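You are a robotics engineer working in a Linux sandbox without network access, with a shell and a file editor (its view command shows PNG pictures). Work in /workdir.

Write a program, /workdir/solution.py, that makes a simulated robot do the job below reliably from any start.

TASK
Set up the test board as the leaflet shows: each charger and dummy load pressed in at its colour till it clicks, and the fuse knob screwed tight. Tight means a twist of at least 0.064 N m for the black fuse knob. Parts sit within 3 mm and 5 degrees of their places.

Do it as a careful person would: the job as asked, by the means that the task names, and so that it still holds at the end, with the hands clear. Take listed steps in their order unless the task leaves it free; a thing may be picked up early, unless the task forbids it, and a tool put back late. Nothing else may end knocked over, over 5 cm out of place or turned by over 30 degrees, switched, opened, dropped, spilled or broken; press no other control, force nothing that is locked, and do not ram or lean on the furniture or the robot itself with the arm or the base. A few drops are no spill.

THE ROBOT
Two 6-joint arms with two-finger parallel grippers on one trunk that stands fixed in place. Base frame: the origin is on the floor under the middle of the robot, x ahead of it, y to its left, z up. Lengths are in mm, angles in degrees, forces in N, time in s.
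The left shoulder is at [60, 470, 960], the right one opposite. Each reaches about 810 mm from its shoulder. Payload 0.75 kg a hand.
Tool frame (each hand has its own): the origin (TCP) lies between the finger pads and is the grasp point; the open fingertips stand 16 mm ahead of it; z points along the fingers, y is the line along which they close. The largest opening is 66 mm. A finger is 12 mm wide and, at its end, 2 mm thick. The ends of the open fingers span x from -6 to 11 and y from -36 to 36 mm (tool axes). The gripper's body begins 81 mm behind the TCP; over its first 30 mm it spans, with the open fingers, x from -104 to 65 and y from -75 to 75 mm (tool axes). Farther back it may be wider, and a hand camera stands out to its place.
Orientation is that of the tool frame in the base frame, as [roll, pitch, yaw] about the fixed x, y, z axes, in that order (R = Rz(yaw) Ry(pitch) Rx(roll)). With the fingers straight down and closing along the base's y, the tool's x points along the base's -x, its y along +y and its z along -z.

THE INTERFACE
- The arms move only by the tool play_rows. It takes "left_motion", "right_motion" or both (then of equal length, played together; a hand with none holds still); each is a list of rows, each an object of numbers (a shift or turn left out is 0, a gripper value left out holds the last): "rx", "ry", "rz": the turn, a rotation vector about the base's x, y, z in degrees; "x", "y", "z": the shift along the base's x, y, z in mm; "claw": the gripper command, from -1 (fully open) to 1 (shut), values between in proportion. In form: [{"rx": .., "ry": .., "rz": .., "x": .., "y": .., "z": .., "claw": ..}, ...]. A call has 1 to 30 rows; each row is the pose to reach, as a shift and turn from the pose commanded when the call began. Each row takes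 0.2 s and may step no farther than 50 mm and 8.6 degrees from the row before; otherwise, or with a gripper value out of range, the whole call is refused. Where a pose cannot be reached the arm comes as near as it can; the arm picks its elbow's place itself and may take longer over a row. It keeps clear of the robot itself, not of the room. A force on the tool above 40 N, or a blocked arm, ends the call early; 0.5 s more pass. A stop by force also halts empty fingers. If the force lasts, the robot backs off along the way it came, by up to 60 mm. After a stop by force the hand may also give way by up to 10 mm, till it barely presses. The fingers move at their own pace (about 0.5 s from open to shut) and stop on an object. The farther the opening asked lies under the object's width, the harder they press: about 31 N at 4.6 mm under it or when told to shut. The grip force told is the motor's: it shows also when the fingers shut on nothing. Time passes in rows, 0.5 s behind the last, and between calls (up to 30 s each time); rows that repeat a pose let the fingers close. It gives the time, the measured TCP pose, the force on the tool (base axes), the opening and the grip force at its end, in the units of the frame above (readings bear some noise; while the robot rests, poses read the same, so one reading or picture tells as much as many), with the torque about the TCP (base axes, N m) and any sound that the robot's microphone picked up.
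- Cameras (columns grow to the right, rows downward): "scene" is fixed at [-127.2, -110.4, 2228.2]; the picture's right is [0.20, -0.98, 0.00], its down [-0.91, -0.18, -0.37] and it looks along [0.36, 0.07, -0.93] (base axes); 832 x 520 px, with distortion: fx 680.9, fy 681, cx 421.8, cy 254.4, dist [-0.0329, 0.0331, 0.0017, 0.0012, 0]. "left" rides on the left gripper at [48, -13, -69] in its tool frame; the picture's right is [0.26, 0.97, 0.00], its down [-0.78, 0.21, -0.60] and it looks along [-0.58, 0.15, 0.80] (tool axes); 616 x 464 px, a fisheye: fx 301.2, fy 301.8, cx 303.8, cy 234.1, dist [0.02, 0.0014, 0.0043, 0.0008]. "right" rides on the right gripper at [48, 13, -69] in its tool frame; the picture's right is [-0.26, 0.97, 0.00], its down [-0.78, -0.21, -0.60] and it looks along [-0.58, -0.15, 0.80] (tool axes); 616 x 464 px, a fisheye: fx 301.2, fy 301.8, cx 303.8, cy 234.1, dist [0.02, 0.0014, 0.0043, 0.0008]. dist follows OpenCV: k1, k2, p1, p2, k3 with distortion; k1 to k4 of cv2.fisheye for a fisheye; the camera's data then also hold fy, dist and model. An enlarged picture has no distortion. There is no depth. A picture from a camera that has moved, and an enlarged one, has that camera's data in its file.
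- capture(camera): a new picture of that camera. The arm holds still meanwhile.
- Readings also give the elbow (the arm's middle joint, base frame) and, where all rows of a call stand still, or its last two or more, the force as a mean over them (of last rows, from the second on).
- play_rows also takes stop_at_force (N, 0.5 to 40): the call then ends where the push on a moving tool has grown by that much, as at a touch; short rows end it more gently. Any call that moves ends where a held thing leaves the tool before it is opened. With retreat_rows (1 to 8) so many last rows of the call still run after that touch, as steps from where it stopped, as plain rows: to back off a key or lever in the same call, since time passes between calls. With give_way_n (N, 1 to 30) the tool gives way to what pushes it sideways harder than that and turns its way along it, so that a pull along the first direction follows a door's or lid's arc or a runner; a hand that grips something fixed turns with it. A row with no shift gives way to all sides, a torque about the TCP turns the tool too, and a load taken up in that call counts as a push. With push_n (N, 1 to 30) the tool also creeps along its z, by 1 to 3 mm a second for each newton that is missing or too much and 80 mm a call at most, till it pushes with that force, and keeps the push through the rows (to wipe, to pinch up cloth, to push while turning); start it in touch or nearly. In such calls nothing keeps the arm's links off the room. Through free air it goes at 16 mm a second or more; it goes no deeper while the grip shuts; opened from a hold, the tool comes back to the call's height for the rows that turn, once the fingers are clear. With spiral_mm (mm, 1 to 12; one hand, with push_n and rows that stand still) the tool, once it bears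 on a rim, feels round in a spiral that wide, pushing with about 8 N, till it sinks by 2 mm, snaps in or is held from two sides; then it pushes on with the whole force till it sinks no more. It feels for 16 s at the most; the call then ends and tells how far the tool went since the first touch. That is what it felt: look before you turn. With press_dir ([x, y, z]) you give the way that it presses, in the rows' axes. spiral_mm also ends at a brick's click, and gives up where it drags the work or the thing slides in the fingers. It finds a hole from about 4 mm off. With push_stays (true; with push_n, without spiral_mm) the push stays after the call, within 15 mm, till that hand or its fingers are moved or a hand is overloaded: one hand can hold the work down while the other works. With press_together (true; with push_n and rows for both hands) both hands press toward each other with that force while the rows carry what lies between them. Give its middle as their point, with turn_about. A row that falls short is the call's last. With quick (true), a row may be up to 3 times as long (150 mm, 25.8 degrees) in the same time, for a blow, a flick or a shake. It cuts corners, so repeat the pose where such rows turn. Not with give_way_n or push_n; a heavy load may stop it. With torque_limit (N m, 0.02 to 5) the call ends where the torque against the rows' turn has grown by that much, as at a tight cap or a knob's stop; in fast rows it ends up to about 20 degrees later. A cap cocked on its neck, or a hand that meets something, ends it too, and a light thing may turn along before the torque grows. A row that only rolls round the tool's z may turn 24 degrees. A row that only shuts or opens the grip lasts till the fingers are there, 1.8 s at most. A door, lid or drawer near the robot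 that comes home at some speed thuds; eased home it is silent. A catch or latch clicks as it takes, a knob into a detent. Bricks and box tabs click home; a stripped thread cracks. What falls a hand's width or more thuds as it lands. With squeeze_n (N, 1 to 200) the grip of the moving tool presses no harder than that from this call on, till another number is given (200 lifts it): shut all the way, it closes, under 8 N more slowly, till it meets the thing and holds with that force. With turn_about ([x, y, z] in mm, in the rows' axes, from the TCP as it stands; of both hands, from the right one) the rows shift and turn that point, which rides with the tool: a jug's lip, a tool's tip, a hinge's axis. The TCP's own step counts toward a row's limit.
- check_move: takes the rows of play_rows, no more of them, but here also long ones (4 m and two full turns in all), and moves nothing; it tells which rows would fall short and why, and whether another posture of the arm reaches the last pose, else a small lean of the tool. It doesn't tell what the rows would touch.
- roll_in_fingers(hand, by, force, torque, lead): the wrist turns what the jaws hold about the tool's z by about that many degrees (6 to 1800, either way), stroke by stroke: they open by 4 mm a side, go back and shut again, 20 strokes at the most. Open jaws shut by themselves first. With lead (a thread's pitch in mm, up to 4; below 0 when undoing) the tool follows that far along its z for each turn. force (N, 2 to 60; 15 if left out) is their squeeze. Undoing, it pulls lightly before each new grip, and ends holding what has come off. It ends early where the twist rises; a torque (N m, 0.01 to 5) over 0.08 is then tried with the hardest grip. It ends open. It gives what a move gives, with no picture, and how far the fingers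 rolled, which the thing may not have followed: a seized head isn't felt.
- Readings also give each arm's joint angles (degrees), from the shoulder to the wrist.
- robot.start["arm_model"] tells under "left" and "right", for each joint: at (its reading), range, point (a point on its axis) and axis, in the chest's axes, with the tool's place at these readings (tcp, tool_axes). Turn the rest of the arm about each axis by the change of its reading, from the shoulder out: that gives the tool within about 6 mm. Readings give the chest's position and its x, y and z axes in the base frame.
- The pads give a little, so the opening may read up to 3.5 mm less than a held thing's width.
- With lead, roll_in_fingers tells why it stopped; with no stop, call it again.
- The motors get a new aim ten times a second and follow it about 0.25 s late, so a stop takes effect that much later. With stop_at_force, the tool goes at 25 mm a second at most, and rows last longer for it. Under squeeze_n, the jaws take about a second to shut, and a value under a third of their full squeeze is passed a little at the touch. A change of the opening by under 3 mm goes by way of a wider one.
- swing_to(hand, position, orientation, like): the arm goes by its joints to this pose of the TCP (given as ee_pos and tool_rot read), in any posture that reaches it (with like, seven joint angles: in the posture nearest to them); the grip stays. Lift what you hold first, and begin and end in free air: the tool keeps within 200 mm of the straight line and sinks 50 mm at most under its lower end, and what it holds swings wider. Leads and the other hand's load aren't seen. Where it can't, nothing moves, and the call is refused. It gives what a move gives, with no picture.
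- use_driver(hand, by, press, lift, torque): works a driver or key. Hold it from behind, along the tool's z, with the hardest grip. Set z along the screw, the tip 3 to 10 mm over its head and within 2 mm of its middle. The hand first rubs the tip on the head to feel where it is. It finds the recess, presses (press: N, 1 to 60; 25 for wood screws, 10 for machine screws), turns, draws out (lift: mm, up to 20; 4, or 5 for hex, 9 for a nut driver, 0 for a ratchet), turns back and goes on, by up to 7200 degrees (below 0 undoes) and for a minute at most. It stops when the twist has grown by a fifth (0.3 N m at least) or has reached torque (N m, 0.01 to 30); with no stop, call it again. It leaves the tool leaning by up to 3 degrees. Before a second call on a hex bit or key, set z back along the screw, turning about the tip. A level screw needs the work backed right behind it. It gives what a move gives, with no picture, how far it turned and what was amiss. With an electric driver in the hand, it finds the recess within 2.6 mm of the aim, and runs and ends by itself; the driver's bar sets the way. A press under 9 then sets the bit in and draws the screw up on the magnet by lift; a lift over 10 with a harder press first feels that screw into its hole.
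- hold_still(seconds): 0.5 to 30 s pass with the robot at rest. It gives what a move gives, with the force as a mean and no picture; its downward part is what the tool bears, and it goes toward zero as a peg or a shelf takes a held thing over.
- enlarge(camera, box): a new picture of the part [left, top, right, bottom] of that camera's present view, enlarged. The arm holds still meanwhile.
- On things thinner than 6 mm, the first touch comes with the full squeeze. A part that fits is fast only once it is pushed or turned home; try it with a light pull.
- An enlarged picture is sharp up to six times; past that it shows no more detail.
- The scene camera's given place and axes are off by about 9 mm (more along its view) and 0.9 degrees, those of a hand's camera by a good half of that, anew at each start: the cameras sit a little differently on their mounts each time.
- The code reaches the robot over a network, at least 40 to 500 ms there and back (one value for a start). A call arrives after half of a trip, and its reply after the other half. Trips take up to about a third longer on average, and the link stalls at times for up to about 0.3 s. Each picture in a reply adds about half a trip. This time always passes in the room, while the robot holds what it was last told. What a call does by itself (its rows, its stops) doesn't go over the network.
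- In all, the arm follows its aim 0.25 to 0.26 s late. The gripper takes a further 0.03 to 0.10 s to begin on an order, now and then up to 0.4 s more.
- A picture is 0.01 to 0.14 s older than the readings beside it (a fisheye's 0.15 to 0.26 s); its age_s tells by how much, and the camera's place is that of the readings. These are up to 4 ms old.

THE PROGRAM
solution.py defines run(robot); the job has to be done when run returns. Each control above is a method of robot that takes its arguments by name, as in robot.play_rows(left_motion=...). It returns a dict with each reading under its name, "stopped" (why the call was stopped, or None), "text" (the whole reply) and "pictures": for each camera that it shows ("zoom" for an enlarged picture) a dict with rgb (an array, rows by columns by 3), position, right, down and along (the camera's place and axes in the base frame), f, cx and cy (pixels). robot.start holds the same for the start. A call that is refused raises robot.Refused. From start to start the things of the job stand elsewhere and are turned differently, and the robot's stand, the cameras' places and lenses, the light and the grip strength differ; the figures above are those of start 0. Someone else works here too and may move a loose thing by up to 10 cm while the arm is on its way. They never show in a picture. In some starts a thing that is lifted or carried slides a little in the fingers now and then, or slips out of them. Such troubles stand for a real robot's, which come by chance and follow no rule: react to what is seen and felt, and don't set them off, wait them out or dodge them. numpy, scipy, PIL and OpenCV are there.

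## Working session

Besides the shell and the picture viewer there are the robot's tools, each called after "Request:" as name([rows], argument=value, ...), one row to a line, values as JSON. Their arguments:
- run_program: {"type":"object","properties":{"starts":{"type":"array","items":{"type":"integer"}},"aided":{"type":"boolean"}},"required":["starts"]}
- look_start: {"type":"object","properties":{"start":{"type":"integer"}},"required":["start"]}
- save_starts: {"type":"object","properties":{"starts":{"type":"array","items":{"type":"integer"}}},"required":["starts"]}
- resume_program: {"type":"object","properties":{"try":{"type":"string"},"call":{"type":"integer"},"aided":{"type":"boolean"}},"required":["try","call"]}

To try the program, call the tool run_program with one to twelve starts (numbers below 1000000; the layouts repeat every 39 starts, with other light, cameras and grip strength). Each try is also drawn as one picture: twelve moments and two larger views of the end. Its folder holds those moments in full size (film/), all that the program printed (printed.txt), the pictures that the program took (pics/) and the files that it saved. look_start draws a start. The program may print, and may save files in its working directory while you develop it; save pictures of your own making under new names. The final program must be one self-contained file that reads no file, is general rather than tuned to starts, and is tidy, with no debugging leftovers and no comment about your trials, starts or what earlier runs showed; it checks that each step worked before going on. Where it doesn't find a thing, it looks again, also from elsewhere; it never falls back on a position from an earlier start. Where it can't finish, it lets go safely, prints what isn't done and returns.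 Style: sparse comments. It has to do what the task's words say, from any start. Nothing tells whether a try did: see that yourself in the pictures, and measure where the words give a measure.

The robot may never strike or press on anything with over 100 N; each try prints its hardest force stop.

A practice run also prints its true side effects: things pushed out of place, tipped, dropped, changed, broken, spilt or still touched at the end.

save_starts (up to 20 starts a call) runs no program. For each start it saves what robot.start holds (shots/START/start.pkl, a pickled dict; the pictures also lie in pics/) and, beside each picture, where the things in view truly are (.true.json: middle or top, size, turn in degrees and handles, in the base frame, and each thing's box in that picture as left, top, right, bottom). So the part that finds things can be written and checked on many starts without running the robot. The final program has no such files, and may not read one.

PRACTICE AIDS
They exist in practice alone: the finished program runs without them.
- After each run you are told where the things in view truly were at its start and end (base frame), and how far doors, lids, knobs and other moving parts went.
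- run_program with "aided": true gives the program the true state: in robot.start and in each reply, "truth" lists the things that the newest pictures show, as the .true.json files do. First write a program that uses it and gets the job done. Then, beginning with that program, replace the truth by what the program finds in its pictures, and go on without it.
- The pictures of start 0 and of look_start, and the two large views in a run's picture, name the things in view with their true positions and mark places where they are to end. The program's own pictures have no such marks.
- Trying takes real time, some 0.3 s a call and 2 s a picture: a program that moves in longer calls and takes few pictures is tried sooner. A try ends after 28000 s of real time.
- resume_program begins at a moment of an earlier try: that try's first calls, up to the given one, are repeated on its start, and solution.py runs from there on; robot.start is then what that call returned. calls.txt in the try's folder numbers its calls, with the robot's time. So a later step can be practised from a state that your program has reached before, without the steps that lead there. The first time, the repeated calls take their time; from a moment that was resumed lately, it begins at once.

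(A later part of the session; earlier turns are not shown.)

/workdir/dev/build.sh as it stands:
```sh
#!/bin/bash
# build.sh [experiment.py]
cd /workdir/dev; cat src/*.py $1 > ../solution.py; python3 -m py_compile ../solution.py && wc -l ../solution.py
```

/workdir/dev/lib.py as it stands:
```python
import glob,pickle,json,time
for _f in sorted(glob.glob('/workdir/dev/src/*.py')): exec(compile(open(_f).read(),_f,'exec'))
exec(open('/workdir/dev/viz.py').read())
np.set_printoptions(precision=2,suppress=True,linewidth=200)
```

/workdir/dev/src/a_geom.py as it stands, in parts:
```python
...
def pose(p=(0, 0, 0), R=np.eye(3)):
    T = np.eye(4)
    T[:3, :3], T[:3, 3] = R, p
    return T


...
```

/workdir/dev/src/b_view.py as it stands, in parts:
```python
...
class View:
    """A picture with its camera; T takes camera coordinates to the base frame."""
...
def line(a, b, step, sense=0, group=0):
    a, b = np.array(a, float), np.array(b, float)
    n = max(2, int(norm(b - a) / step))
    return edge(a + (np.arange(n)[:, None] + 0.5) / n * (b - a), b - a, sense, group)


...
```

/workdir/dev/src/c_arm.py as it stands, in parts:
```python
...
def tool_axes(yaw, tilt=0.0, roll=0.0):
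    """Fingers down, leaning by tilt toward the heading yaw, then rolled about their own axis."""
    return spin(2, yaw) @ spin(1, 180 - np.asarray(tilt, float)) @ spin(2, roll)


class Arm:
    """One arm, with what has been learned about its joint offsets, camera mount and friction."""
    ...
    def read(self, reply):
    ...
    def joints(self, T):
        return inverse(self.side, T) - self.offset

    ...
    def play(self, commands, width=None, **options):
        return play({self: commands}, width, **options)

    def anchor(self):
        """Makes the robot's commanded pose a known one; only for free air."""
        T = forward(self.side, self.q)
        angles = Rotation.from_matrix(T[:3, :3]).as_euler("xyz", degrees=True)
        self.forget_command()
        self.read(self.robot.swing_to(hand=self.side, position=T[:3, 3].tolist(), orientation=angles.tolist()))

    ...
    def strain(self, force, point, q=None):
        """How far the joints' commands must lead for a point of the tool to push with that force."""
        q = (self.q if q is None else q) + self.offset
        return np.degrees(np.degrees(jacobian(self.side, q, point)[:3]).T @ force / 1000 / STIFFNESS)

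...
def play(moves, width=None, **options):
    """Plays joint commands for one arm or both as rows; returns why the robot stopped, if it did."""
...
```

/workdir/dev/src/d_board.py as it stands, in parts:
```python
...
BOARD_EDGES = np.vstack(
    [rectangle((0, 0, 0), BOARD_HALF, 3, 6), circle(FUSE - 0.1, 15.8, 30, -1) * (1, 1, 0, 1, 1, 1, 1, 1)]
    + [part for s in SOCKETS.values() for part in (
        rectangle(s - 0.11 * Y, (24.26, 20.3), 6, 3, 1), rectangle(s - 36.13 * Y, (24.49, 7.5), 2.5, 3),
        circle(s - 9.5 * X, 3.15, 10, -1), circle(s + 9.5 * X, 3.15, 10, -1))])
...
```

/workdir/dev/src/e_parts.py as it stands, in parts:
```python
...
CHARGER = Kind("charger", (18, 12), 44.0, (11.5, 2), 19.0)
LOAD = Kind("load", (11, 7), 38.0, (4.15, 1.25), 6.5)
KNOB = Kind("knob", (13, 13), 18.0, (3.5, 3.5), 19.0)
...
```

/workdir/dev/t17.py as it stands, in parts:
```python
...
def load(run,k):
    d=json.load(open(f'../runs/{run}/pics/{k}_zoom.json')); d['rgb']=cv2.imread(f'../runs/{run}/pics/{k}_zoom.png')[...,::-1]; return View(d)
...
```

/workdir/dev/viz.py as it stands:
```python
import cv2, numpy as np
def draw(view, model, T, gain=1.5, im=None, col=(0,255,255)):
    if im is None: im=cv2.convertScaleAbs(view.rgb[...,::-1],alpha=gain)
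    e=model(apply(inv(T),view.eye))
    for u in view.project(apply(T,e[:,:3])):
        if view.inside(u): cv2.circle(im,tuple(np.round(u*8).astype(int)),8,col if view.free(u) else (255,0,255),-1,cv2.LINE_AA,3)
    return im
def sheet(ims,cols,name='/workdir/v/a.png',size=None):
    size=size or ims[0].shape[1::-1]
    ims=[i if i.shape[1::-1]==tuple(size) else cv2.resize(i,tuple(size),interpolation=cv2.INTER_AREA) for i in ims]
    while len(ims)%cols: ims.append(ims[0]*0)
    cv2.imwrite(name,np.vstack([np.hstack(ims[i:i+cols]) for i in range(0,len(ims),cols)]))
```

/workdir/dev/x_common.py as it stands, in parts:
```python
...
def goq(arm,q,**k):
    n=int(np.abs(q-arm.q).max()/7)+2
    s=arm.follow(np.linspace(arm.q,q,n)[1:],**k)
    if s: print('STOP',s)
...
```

```bash
cd /workdir; tail -n +19 $(ls -d runs/* | tail -1)/printed.txt | cut -c1-230
```

```text
[ 2.37  0.01 -0.17 -3.96 -2.74 -1.82] [4.74 4.89 5.34] [ 0.13 -0.04 -0.1 ]
joints [-19.3   16.56 119.46   1.27  43.04  72.64]
seen [393.16 371.04 774.95] 0.8449612403100775 109
True
width 23.0
joints [-56.77  48.07  57.94   1.53  72.79  61.04]
held [ 2.98  0.46 38.  ] moved [-0.5   0.55 -0.7 ] [-0.31  0.07  0.63] 0.8527131782945736 110 0.8345581889152527
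board [ 408.36  104.3  -116.14] 794.720086489969 0.9855072463768116 136 [0.08 0.06 0.33 0.27 0.19 0.07]
seat moved [ 1.56  0.08 -0.06]
False
above [-0.99 -1.41 18.27] [ 0.06 -0.11 -0.01] F [ 5.4 -8.9 -3.2] lag [ 0.06 -2.1  -0.03 -0.25 -0.01 -0.02] None [] 23.0
down [-0.31  0.13  5.26] [ 0.26 -0.21 -0.07] F [-0.1  0.8  7.3] lag [-0.   -0.11  0.36  0.03 -0.04 -0.16] None [] 23.0
4 [-0.33  0.23  3.75] [ 0.36 -0.21 -0.06] F [ 4.6 -6.4 11.1] lag [ 0.02  0.49  0.45 -0.03  0.33 -0.12] None [] 23.0
8 [-0.3   0.26 -0.54] [ 0.27 -0.2  -0.05] F [ 3.5 -6.  11.1] lag [-0.    0.71  0.72  0.    0.72 -0.15] None ['heard: snap'] 23.0
12 [-0.25  0.18 -0.64] [ 0.27 -0.21 -0.15] F [-2.2  2.7 16. ] lag [ 0.    1.35  1.01 -0.    0.75 -0.24] None [] 23.0
16 [-0.27  0.32 -0.75] [ 0.37 -0.1  -0.15] F [ 5.8 -8.6 22.9] lag [ 0.06  1.99  1.31 -0.16  0.82 -0.15] None [] 23.0
20 [-0.17  0.32 -0.75] [ 0.37 -0.2  -0.15] F [ 4.1 -7.4 26.2] lag [ 0.03  2.66  1.57 -0.08  0.91 -0.2 ] None [] 23.0
24 [-0.04  0.28 -0.85] [ 0.37 -0.2  -0.15] F [-0.6  0.  29.4] lag [ 0.04  3.28  1.9  -0.09  0.93 -0.19] None [] 23.0
28 [-0.15  0.27 -1.05] [ 0.37 -0.1  -0.05] F [ 1.5 -0.7 34.1] lag [ 0.07  3.85  2.31 -0.19  0.87 -0.03] None [] 23.0
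32 [-0.06  0.6  -3.16] [ 0.47 -0.2  -0.04] F [ 7.6 -9.8 35.4] lag [ 0.05  4.4   2.38 -0.17  1.34 -0.06] None [] 23.0
eased [-0.56  0.56 -3.06] [ 0.57 -0.2  -0.04] F [ 5.9 -7.8 -1.3] lag [ 0.04 -1.31 -0.04 -0.08  0.42 -0.02] None [] 23.0
open [-0.93 -0.03 -2.96] [ 0.57 -0.1  -0.04] F [-1.3  2.1 -0.1] lag [ 0.08 -1.19 -0.25 -0.18  0.46  0.05] None [] 36.9
[0.7218934911242604, 0.8656716417910447]
[array([-0.7 ,  0.03, -0.71]), array([-0.7 ,  0.03, -0.71])]
joints [ 3.4  44.78 92.92  6.6  85.72  4.94]
seen [336.58 516.28 760.75] 0.5786163522012578 92
Traceback (most recent call last):
  File "solution.py", line 898, in run
    held=pick(L,W,T,G,56,log,True)
  File "solution.py", line 863, in pick
    A=f.T@inv(g); a.move(shifted(A,-A[:3,2]*18),10); a.settle(shifted(A,-A[:3,2]*18),within=(1.5,1.5,2),angle=1.5); a.move(A,6); print(a.settle(A,within=(1,1,1),angle=1.5))
                                                                                                                    ~~~~~~^^^^^
  File "solution.py", line 428, in move
    raise Trouble("the arm was stopped: " + self.reply["stopped"])
<run_path>.Trouble: the arm was stopped: stopped in row 3 (left hand): the force on the tool passed its limit at 47 N (the readings are from after the stop); the commanded pose is now the measured one
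```

```bash
cd /workdir/dev
cat > show.py <<'E'
exec(open('lib.py').read()); import sys
run=sorted(glob.glob('../runs/*'))[-1] if len(sys.argv)<2 or sys.argv[1]=='-' else glob.glob('../runs/%s*'%sys.argv[1])[0]
log,cal,place=pickle.load(open(run+'/log.pkl','rb')); ims=[]
KINDS=dict(charger=CHARGER,load=LOAD,knob=KNOB)
for l in log:
    if l[0] in('pick','held','board'):
        v=View(l[2]); m=(lambda e:BOARD_EDGES) if l[0]=='board' else KINDS[l[1].split()[1]].edges
        ims.append(draw(v,m,l[4],1.7))
if len(sys.argv)>2: ims=[ims[int(i)] for i in sys.argv[2].split(',')]
sheet(ims,4,size=(450,450))
E
python3 show.py
```

```text
(no output)
```

View /workdir/v/a.png

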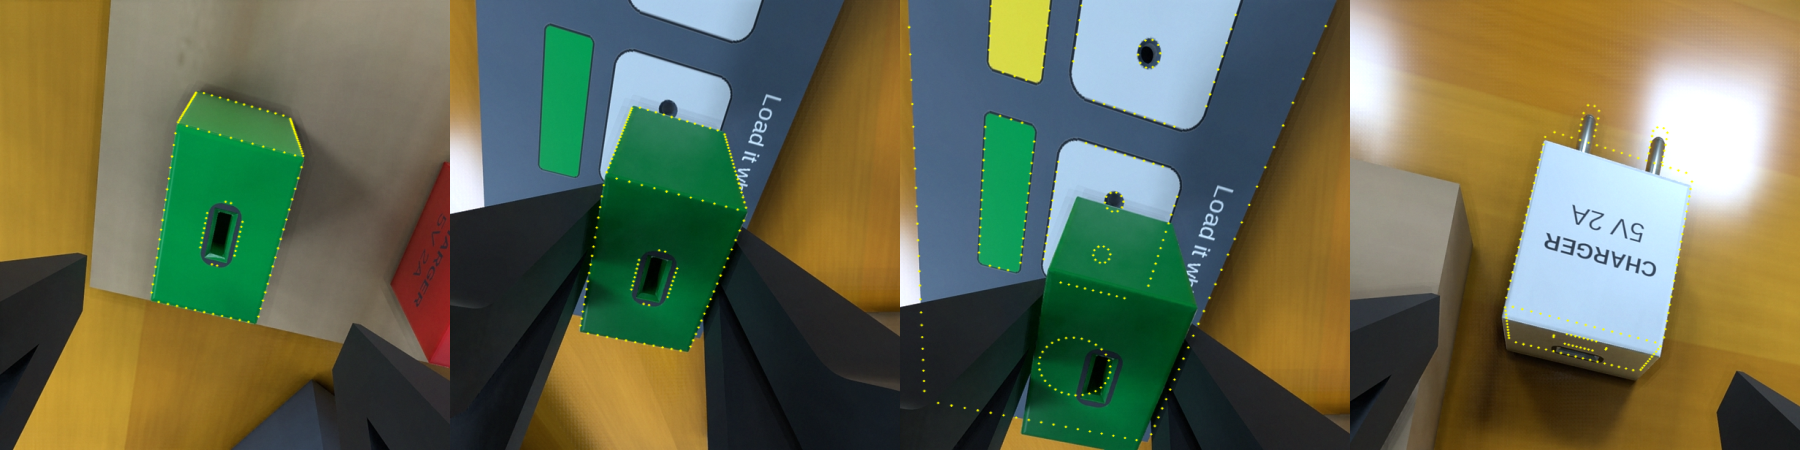

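```bash
cd /workdir/dev; cat > e8.py <<'E'
def run(robot):
    a=Arm(robot,'left'); a.anchor(); rng=np.random.default_rng(1); log=[]
    for T in (pose((380,30,900),tool_axes(-50,0,40)),pose((380,330,900),tool_axes(30,40,10))):
        goq(a,a.joints(T)); q0=a.q.copy(); c=a.command.copy(); way=np.ones(6); seq=[]
        for k in range(90):
            way=np.where(rng.random(6)<.1,-way,way); way=np.where(np.abs(a.q-q0)>1.2,-np.sign(a.q-q0),way)
            c=c+way*rng.choice([0,.05,.1,.2,.4,.8],6); n=int(rng.choice([1,2,4]))
            a.play([c]*n); q1=a.q.copy(); r=a.reply
            if k%5==0: a.read(robot.hold_still(seconds=1.0))
            seq.append((c.copy(),q1,a.q.copy(),n,r['left_joint angles'],r['left_ee_pos']))
        log.append(seq)
    pickle.dump(log,open('log.pkl','wb'))
E
./build.sh "x_common.py e8.py"
```

```text
896 ../solution.py
```

Request:
run_program(starts=[0])

```text
start 0: the program ran to its end; ended at 315 s after 219 calls; force stops 0; side effects: none; picture: runs/012_start0/film.png
truly, at the start (base frame, mm): test board middle [406.0, 100.0, 772.0], turned -117.0 degrees; red charger middle [460.0, 366.0, 788.0], turned -90.0 degrees; red dummy load middle [387.0, -234.0, 792.0], turned -101.0 degrees; white charger middle [356.0, 508.0, 762.0], turned 87.0 degrees; white dummy load middle [529.0, -191.0, 792.0], turned -101.0 degrees; blue charger middle [622.0, 448.0, 762.0], turned 88.0 degrees; blue dummy load middle [399.0, -167.0, 792.0], turned -101.0 degrees; yellow charger middle [462.0, 521.0, 762.0], turned 148.0 degrees; yellow dummy load middle [452.0, -246.0, 792.0], turned -101.0 degrees; green charger middle [394.0, 366.0, 788.0], turned -90.0 degrees; green dummy load middle [464.0, -179.0,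 792.0], turned -101.0 degrees; black fuse knob middle [517.0, -258.0, 775.0], turned -101.0 degrees; charger block middle [460.0, 400.0, 763.0], turned -90.0 degrees; free end of the full spare tape roll middle [274.0, 790.0, 984.0], turned to 0.0 degrees (shut -10.0, open 178.0); packing tape roll middle [535.0, 604.0, 774.0], turned -77.0 degrees; full spare tape roll middle [260.0, 850.0, 984.0], turned -90.0 degrees
truly, at the end (base frame, mm): test board middle [406.0, 100.0, 772.0], turned -117.0 degrees; red charger middle [460.0, 366.0, 788.0], turned -90.0 degrees; red dummy load middle [387.0, -234.0, 792.0], turned -101.0 degrees; white charger middle [356.0, 508.0, 762.0], turned 87.0 degrees; white dummy load middle [529.0, -191.0, 792.0], turned -101.0 degrees; blue charger middle [622.0, 448.0, 762.0], turned 88.0 degrees; blue dummy load middle [399.0, -167.0, 792.0], turned -101.0 degrees; yellow charger middle [462.0, 521.0, 762.0], turned 148.0 degrees; yellow dummy load middle [452.0, -246.0, 792.0], turned -101.0 degrees; green charger middle [394.0, 366.0, 788.0], turned -90.0 degrees; green dummy load middle [464.0, -179.0, 792.0], turned -101.0 degrees; black fuse knob middle [517.0, -258.0, 775.0], turned -101.0 degrees; charger block middle [460.0, 400.0, 763.0], turned -90.0 degrees; packing tape roll middle [535.0, 604.0, 774.0], turned -77.0 degrees; small flat box lid middle [713.0, 531.0, 784.0], turned to -0.0 degrees (shut 0.0, open 170.0); small flat box middle [717.0, 531.0, 767.0], turned -90.0 degrees
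truly, parts that move: free end of the full spare tape roll turns from -10 (shut) to 178 (open) degrees: 0 at the start, 0 to 0 on the way, 0 at the end; gashed adapter box lid turns from 0 (shut) to 170 (open) degrees: -0 at the start, -0 to -0 on the way, -0 at the end; small flat box lid turns from 0 (shut) to 170 (open) degrees: -0 at the start, -0 to -0 on the way, -0 at the end
```

```bash
cd /workdir/dev; cat > t22.py <<'E'
exec(open('lib.py').read())
log=pickle.load(open(sorted(glob.glob('../runs/*'))[-1]+'/log.pkl','rb')); ims=[]
for seq in log:
    c=np.array([s[0] for s in seq]); q=np.array([s[1] for s in seq]); q2=np.array([s[2] for s in seq]); print('creep',np.abs(q2-q)[::5].mean(0),np.abs(q2-q)[::5].max(0))
    for j in range(6):
        im=np.full((400,600,3),255,np.uint8); m=q[:,j].mean(); Yp=lambda v:int(200-(v-m)*60)
        for g in range(-3,4): cv2.line(im,(0,Yp(m+g)),(600,Yp(m+g)),(220,220,220))
        for k in range(1,90):
            for arr,col in ((c[:,j],(0,0,255)),(q[:,j],(255,0,0)),(c[:,j]-q[:,j]+m,(0,150,0))): cv2.line(im,(int(6.6*k-6.6),Yp(arr[k-1])),(int(6.6*k),Yp(arr[k])),col,1,cv2.LINE_AA)
        ims.append(im)
        dq=np.diff(q[:,j]); L=(c-q)[1:,j]
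        print(j,'up %.2f sd %.2f  down %.2f sd %.2f'%(L[dq>.08].mean(),L[dq>.08].std(),L[dq<-.08].mean(),L[dq<-.08].std()),'range',L.min().round(2),L.max().round(2))
sheet(ims,3)
E
python3 t22.py
```

```text
creep [0.02 0.05 0.07 0.03 0.07 0.03] [0.09 0.12 0.19 0.12 0.2  0.09]
0 up 0.24 sd 0.08  down -0.30 sd 0.07 range -0.49 0.46
1 up -0.55 sd 0.27  down -1.99 sd 0.34 range -2.39 -0.01
2 up -0.55 sd 0.37  down -0.93 sd 0.24 range -1.53 0.04
3 up 0.09 sd 0.12  down -0.07 sd 0.10 range -0.29 0.43
4 up 0.03 sd 0.19  down 0.15 sd 0.27 range -0.39 0.62
5 up 0.11 sd 0.16  down -0.16 sd 0.22 range -0.62 0.51
creep [0.02 0.03 0.05 0.05 0.05 0.05] [0.08 0.07 0.12 0.14 0.15 0.17]
0 up 0.21 sd 0.08  down -0.32 sd 0.10 range -0.56 0.37
1 up -0.27 sd 0.16  down -1.16 sd 0.18 range -1.4 -0.01
2 up -0.26 sd 0.16  down -0.98 sd 0.24 range -1.25 0.1
3 up 0.02 sd 0.19  down 0.04 sd 0.17 range -0.47 0.44
4 up 0.29 sd 0.17  down 0.26 sd 0.16 range -0.2 0.62
5 up 0.27 sd 0.24  down 0.15 sd 0.30 range -0.46 0.82
```

View /workdir/v/a.png

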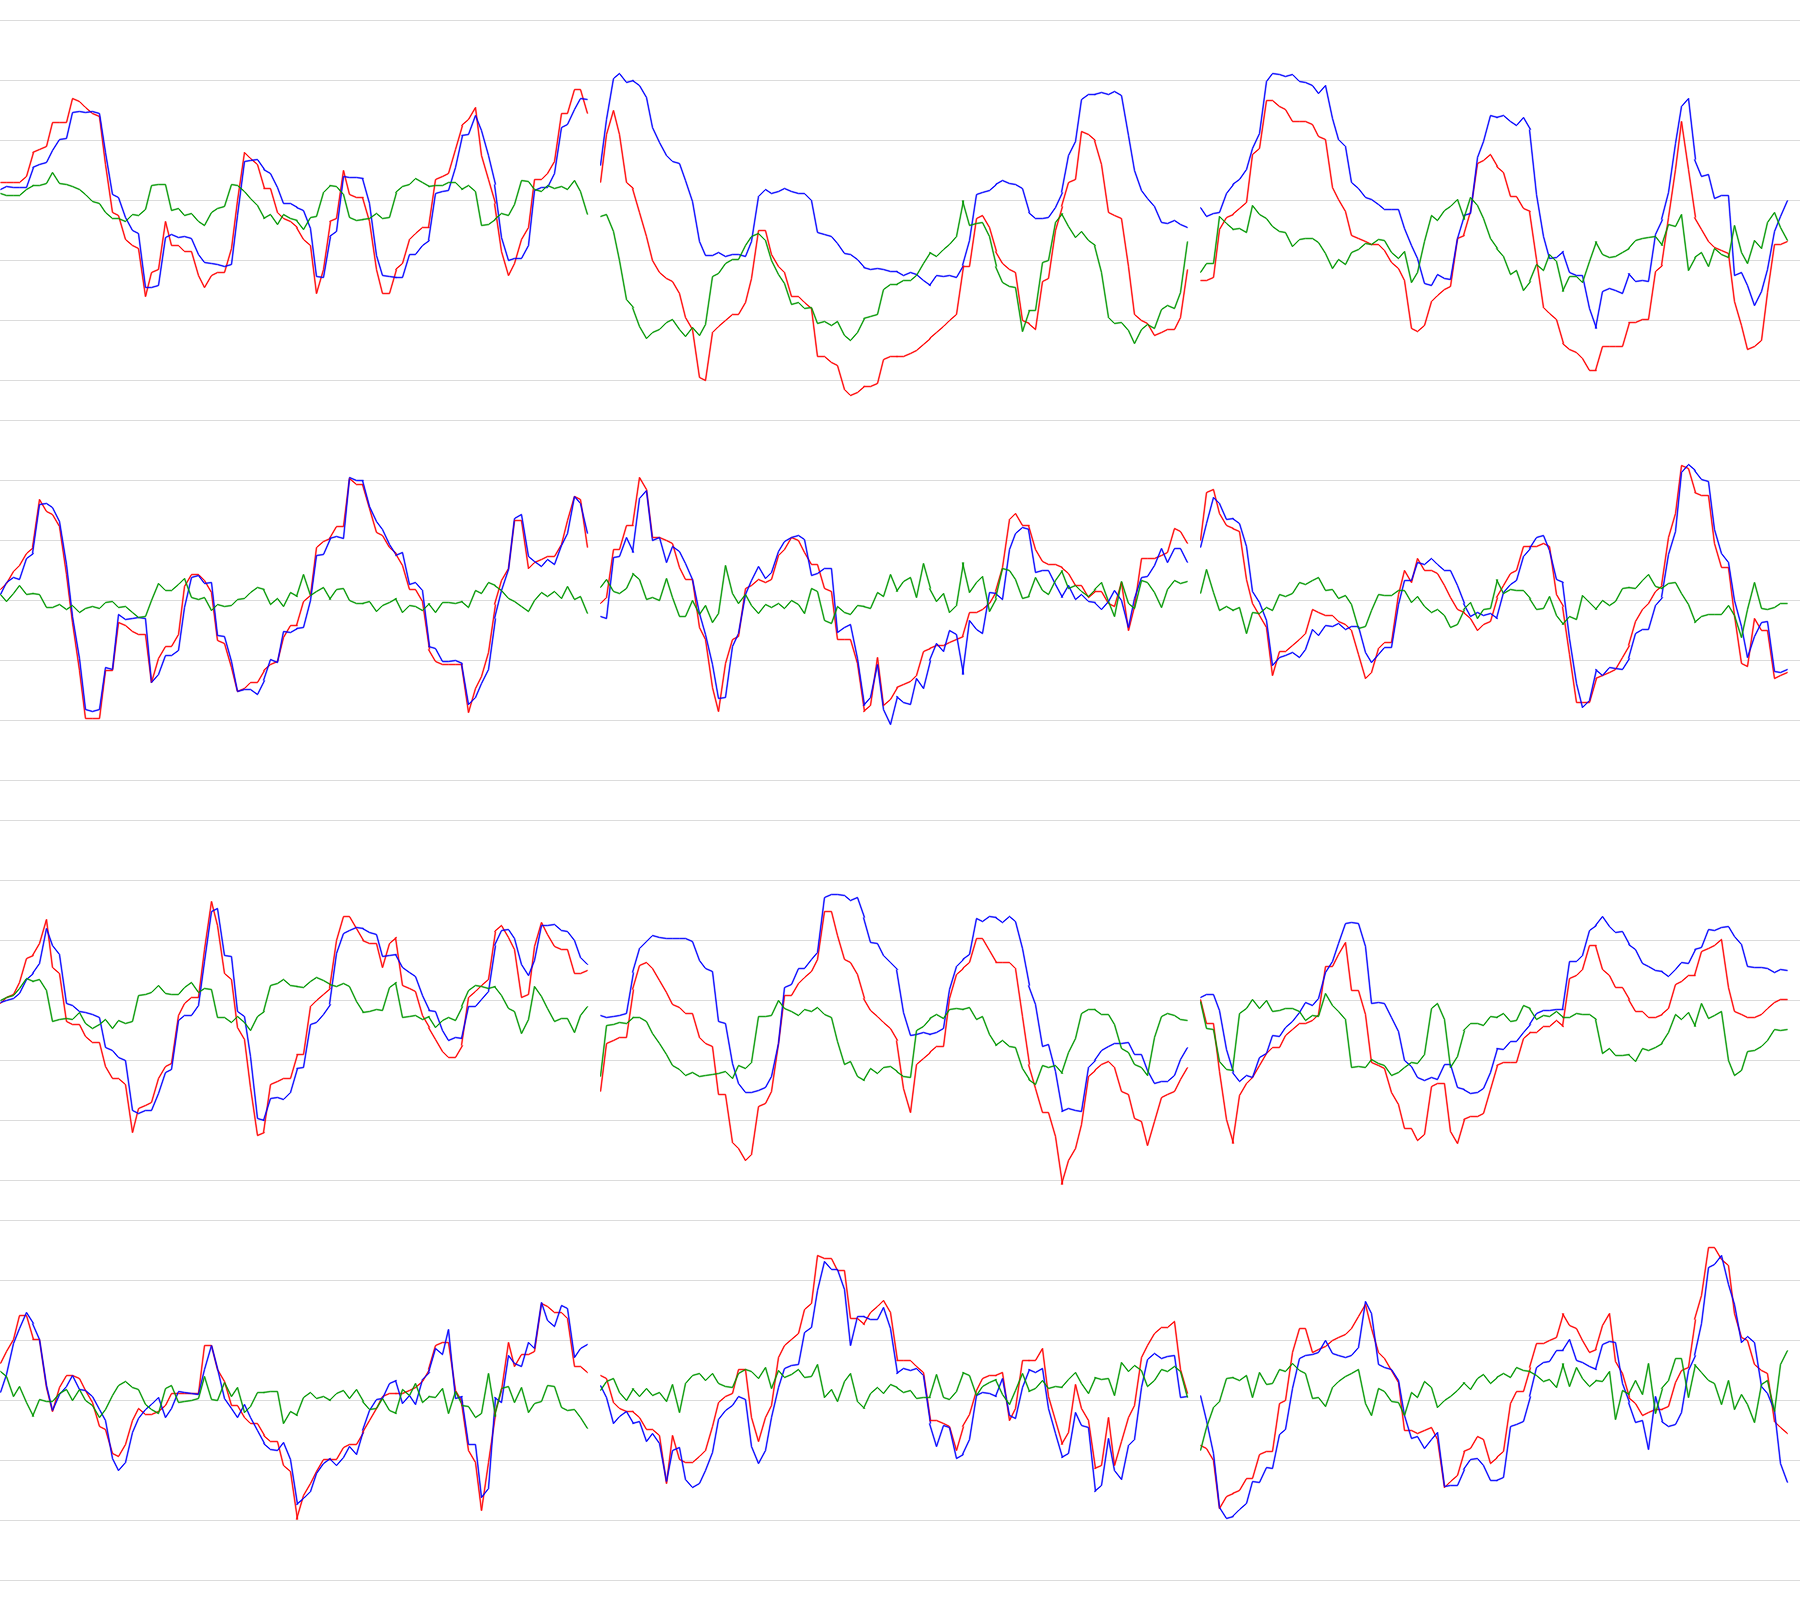

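```bash
cd /workdir/dev; cat > t23.py <<'E'
exec(open('lib.py').read())
log=pickle.load(open(glob.glob('../runs/012*')[0]+'/log.pkl','rb'))
for seq in log:
    c=np.array([s[0] for s in seq]); q=np.array([s[1] for s in seq]); n=np.array([s[3] for s in seq]); ja=np.array([s[4] for s in seq])[:,[0,1,3,4,5,6]]*[-1,1,1,-1,1,-1]
    print('ja-q',(ja-q).mean(0),(ja-q).std(0))
    dc=np.diff(c,axis=0); L=(c-q)[1:]
    for j in range(6):
        A=np.c_[dc,L[:,[k for k in range(6) if k!=j]],np.ones(len(L))]; w=np.linalg.lstsq(A,L[:,j],rcond=None)[0]; print(j,w,L[:,j].std().round(2),(A@w-L[:,j]).std().round(2))
    for k in range(20,45): print(n[k],dc[k-1],ja[k]-ja[k-1],c[k]-ja[k])
E
python3 t23.py
```

```text
ja-q [-0.    0.12 -0.15  0.03  0.07  0.04] [0.03 0.05 0.08 0.04 0.06 0.05]
0 [ 0.4   0.02  0.14 -0.07  0.02 -0.03 -0.06  0.01 -0.08  0.1   0.01 -0.09] 0.26 0.17
1 [ 0.1   0.91  0.3  -0.05  0.16 -0.1  -0.33 -0.84  0.69  0.06  0.27 -2.04] 0.65 0.4
2 [ 0.07  0.15  0.56  0.06 -0.02  0.01  0.02 -0.22  0.19 -0.37 -0.15 -1.03] 0.36 0.2
3 [ 0.04 -0.04 -0.02  0.2   0.03  0.2  -0.03  0.05  0.05 -0.01 -0.33  0.11] 0.15 0.11
4 [ 0.03  0.08  0.22  0.    0.23  0.08  0.13  0.01 -0.32 -0.03 -0.09 -0.14] 0.24 0.19
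5 [ 0.02 -0.01  0.04  0.14  0.    0.47  0.01  0.03 -0.07 -0.57 -0.05 -0.03] 0.23 0.14
2 [-0.1  0.1 -0.8 -0.1  0.4  0. ] [-0.2  0.  -0.4  0.   0.8  0. ] [-0.25 -1.1  -1.02 -0.3   0.06  0.13]
4 [-0.05  0.   -0.2  -0.05  0.05 -0.1 ] [-0.1  0.  -0.4  0.   0.3  0. ] [-0.2  -1.1  -0.82 -0.35 -0.19  0.03]
2 [-0.8   0.2  -0.2   0.    0.8  -0.05] [-0.8  0.  -0.2 -0.1  0.7  0. ] [-0.2  -0.9  -0.82 -0.25 -0.09 -0.02]
1 [ 0.4   0.4  -0.4  -0.8   0.05 -0.1 ] [ 0.   0.2 -0.5 -1.   0.2  0. ] [ 0.2  -0.7  -0.72 -0.05 -0.24 -0.12]
2 [ 0.05  0.8  -0.05  0.4   0.1  -0.4 ] [ 0.   0.8 -0.1  0.1  0.1  0. ] [ 0.25 -0.7  -0.67  0.25 -0.24 -0.52]
1 [ 0.8   0.   -0.05  0.2  -0.05 -0.4 ] [ 0.8  0.1  0.   0.3 -0.2 -0.4] [ 0.25 -0.8  -0.72  0.15 -0.09 -0.52]
1 [-0.4  -0.4  -0.05  0.    0.05  0.1 ] [ 0.   0.  -0.3  0.   0.2 -0.2] [-0.15 -1.2  -0.47  0.15 -0.24 -0.22]
1 [ 0.  -0.2  0.   0.2  0.4  0.4] [0.  0.  0.  0.1 0.3 0.2] [-0.15 -1.4  -0.47  0.25 -0.14 -0.02]
2 [-0.1 -0.1 -0.1  0.8  0.1  0.1] [0.  0.  0.  0.7 0.1 0. ] [-0.25 -1.5  -0.57  0.35 -0.14  0.08]
1 [ 0.  -0.4 -0.2  0.2  0.2  0. ] [0.  0.  0.  0.5 0.1 0. ] [-0.25 -1.9  -0.77  0.05 -0.04  0.08]
2 [-0.4   0.   -0.1   0.   -0.05  0.8 ] [-0.3  0.  -0.1  0.   0.1  0.7] [-0.35 -1.9  -0.77  0.05 -0.19  0.18]
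2 [-0.2 -0.1 -0.2 -0.1 -0.2  0.4] [-0.1 -0.1 -0.2 -0.1 -0.2  0.4] [-0.45 -1.9  -0.77  0.05 -0.19  0.18]
2 [ 0.2 -0.1 -0.8 -0.2 -0.2 -0.2] [-0.1  0.  -0.5  0.  -0.4  0. ] [-0.15 -2.   -1.07 -0.15  0.01 -0.02]
4 [ 0.05 -0.8  -0.05 -0.8   0.    0.4 ] [ 0.  -0.6 -0.1 -0.9 -0.1  0.4] [-0.1  -2.2  -1.02 -0.05  0.11 -0.02]
1 [ 0.    0.    0.1  -0.05 -0.4  -0.2 ] [ 0.   0.  -0.4  0.   0.1  0. ] [-0.1  -2.2  -0.52 -0.1  -0.39 -0.22]
2 [ 0.4  -0.1   0.4  -0.4  -0.05  0.  ] [ 0.  -0.1  0.  -0.4  0.   0. ] [ 0.3  -2.2  -0.12 -0.1  -0.44 -0.22]
4 [ 0.8  -0.05  0.1  -0.4  -0.8  -0.05] [ 0.9 -0.1  0.1 -0.5 -1.   0. ] [ 0.2  -2.15 -0.12  0.   -0.24 -0.27]
4 [ 0.8  -0.4   0.1   0.05  0.   -0.2 ] [ 0.9 -0.2  0.   0.   0.  -0.2] [ 0.1  -2.35 -0.02  0.05 -0.24 -0.27]
4 [-0.1  -0.1   0.05  0.1   0.   -0.2 ] [0. 0. 0. 0. 0. 0.] [-0.   -2.45  0.03  0.15 -0.24 -0.47]
4 [-0.1   0.05  0.8   0.   -0.4  -0.2 ] [ 0.  -0.1  0.7  0.  -0.5 -0.2] [-0.1  -2.3   0.13  0.15 -0.14 -0.47]
2 [-0.4   0.1   0.05  0.2  -0.8  -0.05] [-0.2 -0.1  0.3  0.3 -0.7 -0.3] [-0.3  -2.1  -0.12  0.05 -0.24 -0.22]
1 [ 0.   0.   0.4  0.1  0.1 -0.1] [ 0.   0.   0.1  0.2  0.1 -0.2] [-0.3  -2.1   0.18 -0.05 -0.24 -0.12]
1 [-0.4   0.05  0.8   0.05  0.8  -0.2 ] [-0.3  0.   0.9  0.   0.5  0. ] [-0.4  -2.05  0.08  0.    0.06 -0.32]
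4 [-0.1   0.4   0.05  0.4  -0.8   0.1 ] [-0.3  0.   0.3  0.5 -0.7  0. ] [-0.2  -1.65 -0.17 -0.1  -0.04 -0.22]
4 [-0.05  0.05  0.1   0.2   0.1   0.05] [ 0.  -0.1  0.4  0.  -0.3  0. ] [-0.25 -1.5  -0.47  0.1   0.36 -0.17]
ja-q [ 0.01  0.08 -0.1  -0.07 -0.01  0.11] [0.04 0.04 0.05 0.06 0.06 0.07]
0 [ 0.45  0.09 -0.1   0.08  0.01  0.02  0.09  0.04 -0.18 -0.39 -0.01  0.13] 0.28 0.18
1 [-0.09  0.76  0.06  0.16 -0.05 -0.07  0.26  0.05 -0.05  0.32 -0.12 -0.7 ] 0.44 0.3
2 [-0.15 -0.15  0.74 -0.04 -0.06  0.1   0.08  0.04  0.41 -0.09  0.34 -0.57] 0.38 0.24
3 [ 0.01  0.05 -0.02  0.17  0.07  0.2  -0.06 -0.01  0.07 -0.37 -0.6   0.28] 0.19 0.1
4 [ 0.13  0.   -0.03  0.08  0.17  0.1  -0.22  0.06 -0.03 -0.64 -0.36  0.37] 0.18 0.13
5 [ 0.02  0.07  0.01  0.15  0.04  0.37 -0.01 -0.02  0.09 -0.97 -0.33  0.37] 0.26 0.13
2 [-0.8  -0.8   0.    0.4   0.05  0.1 ] [-0.9 -0.7  0.2  0.5  0.  -0.2] [-0.33 -1.38  0.    0.22  0.19  0.18]
2 [ 0.4  -0.1   0.2   0.2   0.4   0.05] [ 0.  -0.3  0.3  0.2  0.1  0. ] [ 0.07 -1.18 -0.1   0.22  0.49  0.23]
2 [ 0.05 -0.2   0.2  -0.1   0.    0.05] [ 0.  -0.1  0.3  0.1  0.1  0. ] [ 0.12 -1.28 -0.2   0.02  0.39  0.28]
2 [ 0.05  0.1  -0.8   0.   -0.8   0.1 ] [ 0.  -0.1  0.   0.  -0.9  0.1] [ 0.17 -1.08 -1.    0.02  0.49  0.28]
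1 [ 0.4   0.8   0.    0.05 -0.4   0.2 ] [ 0.3  0.1  0.   0.2 -0.2  0. ] [ 0.27 -0.38 -1.   -0.13  0.29  0.48]
4 [ 0.2   0.05 -0.4   0.1   0.4   0.2 ] [ 0.4  0.1 -0.4 -0.4  0.2  0.8] [ 0.07 -0.43 -1.    0.37  0.49 -0.12]
1 [ 0.05  0.2  -0.8   0.2   0.2  -0.4 ] [ 0.   0.1 -0.8  0.3  0.4 -0.2] [ 0.12 -0.33 -1.    0.27  0.29 -0.32]
1 [ 0.8   0.8  -0.05  0.    0.8  -0.4 ] [ 0.8  0.6 -0.1  0.3  0.6 -0.9] [ 0.12 -0.13 -0.95 -0.03  0.49  0.18]
1 [ 0.2   0.8  -0.05  0.    0.2  -0.1 ] [ 0.1  0.9  0.  -0.1  0.3  0.1] [ 0.22 -0.23 -1.    0.07  0.39 -0.02]
4 [ 0.1  0.  -0.4  0.   0.1 -0.2] [ 0.1  0.  -0.2  0.   0.  -0.1] [ 0.22 -0.23 -1.2   0.07  0.49 -0.12]
2 [ 0.   0.2 -0.2  0.   0.1 -0.2] [ 0.1  0.3 -0.2  0.   0.  -0.2] [ 0.12 -0.33 -1.2   0.07  0.59 -0.12]
1 [ 0.8  0.1 -0.4  0.8  0.4 -0.8] [ 0.7  0.  -0.6  0.4  0.7 -0.6] [ 0.22 -0.23 -1.    0.47  0.29 -0.32]
4 [0.8 0.1 0.  0.  0.1 0. ] [ 0.8  0.2  0.   0.4  0.  -0.4] [ 0.22 -0.33 -1.    0.07  0.39  0.08]
4 [-0.4   0.2  -0.2  -0.4   0.8  -0.05] [ 0.   0.1 -0.2 -0.4  0.7  0. ] [-0.18 -0.23 -1.    0.07  0.49  0.03]
4 [-0.8   0.8   0.1  -0.2  -0.05  0.05] [-0.6  0.9 -0.1 -0.5  0.3 -0.1] [-0.38 -0.33 -0.8   0.37  0.14  0.18]
1 [-0.1   0.    0.8  -0.4   0.    0.05] [-0.1  0.   0.  -0.2  0.   0.2] [-0.38 -0.33  0.    0.17  0.14  0.03]
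2 [-0.8  -0.4   0.05  0.   -0.2  -0.2 ] [-0.9  0.1  0.  -0.1  0.   0. ] [-0.28 -0.83  0.05  0.27 -0.06 -0.17]
4 [-0.2 -0.4  0.  -0.2  0.  -0.8] [-0.1  0.   0.2  0.1 -0.4 -0.8] [-0.38 -1.23 -0.15 -0.03  0.34 -0.17]
4 [-0.8  -0.05 -0.8  -0.1  -0.8   0.1 ] [-0.7 -0.1  0.  -0.2 -0.8  0. ] [-0.48 -1.18 -0.95  0.07  0.34 -0.07]
4 [-0.8 -0.2 -0.2  0.   0.   0.1] [-1.   0.  -0.3 -0.1  0.3  0. ] [-0.28 -1.38 -0.85  0.17  0.04  0.03]
4 [ 0.05 -0.4   0.4  -0.2  -0.1   0.4 ] [ 0.  -0.4 -0.1 -0.3  0.1  0.3] [-0.23 -1.38 -0.35  0.27 -0.16  0.13]
4 [ 0.8  -0.2   0.05 -0.1   0.2   0.05] [ 0.3 -0.4  0.   0.  -0.1  0. ] [ 0.27 -1.18 -0.3   0.17  0.14  0.18]
1 [ 0.05 -0.1   0.    0.    0.1   0.2 ] [0.  0.  0.1 0.  0.  0. ] [ 0.32 -1.28 -0.4   0.17  0.24  0.38]
1 [ 0.05 -0.1   0.05 -0.4   0.1  -0.05] [ 0.1 -0.1  0.   0.   0.2  0. ] [ 0.27 -1.28 -0.35 -0.23  0.14  0.33]
4 [ 0.  -0.1  0.4 -0.1 -0.2 -0.4] [ 0.  -0.2  0.3 -0.2 -0.4 -0.2] [ 0.27 -1.18 -0.25 -0.13  0.34  0.13]
```

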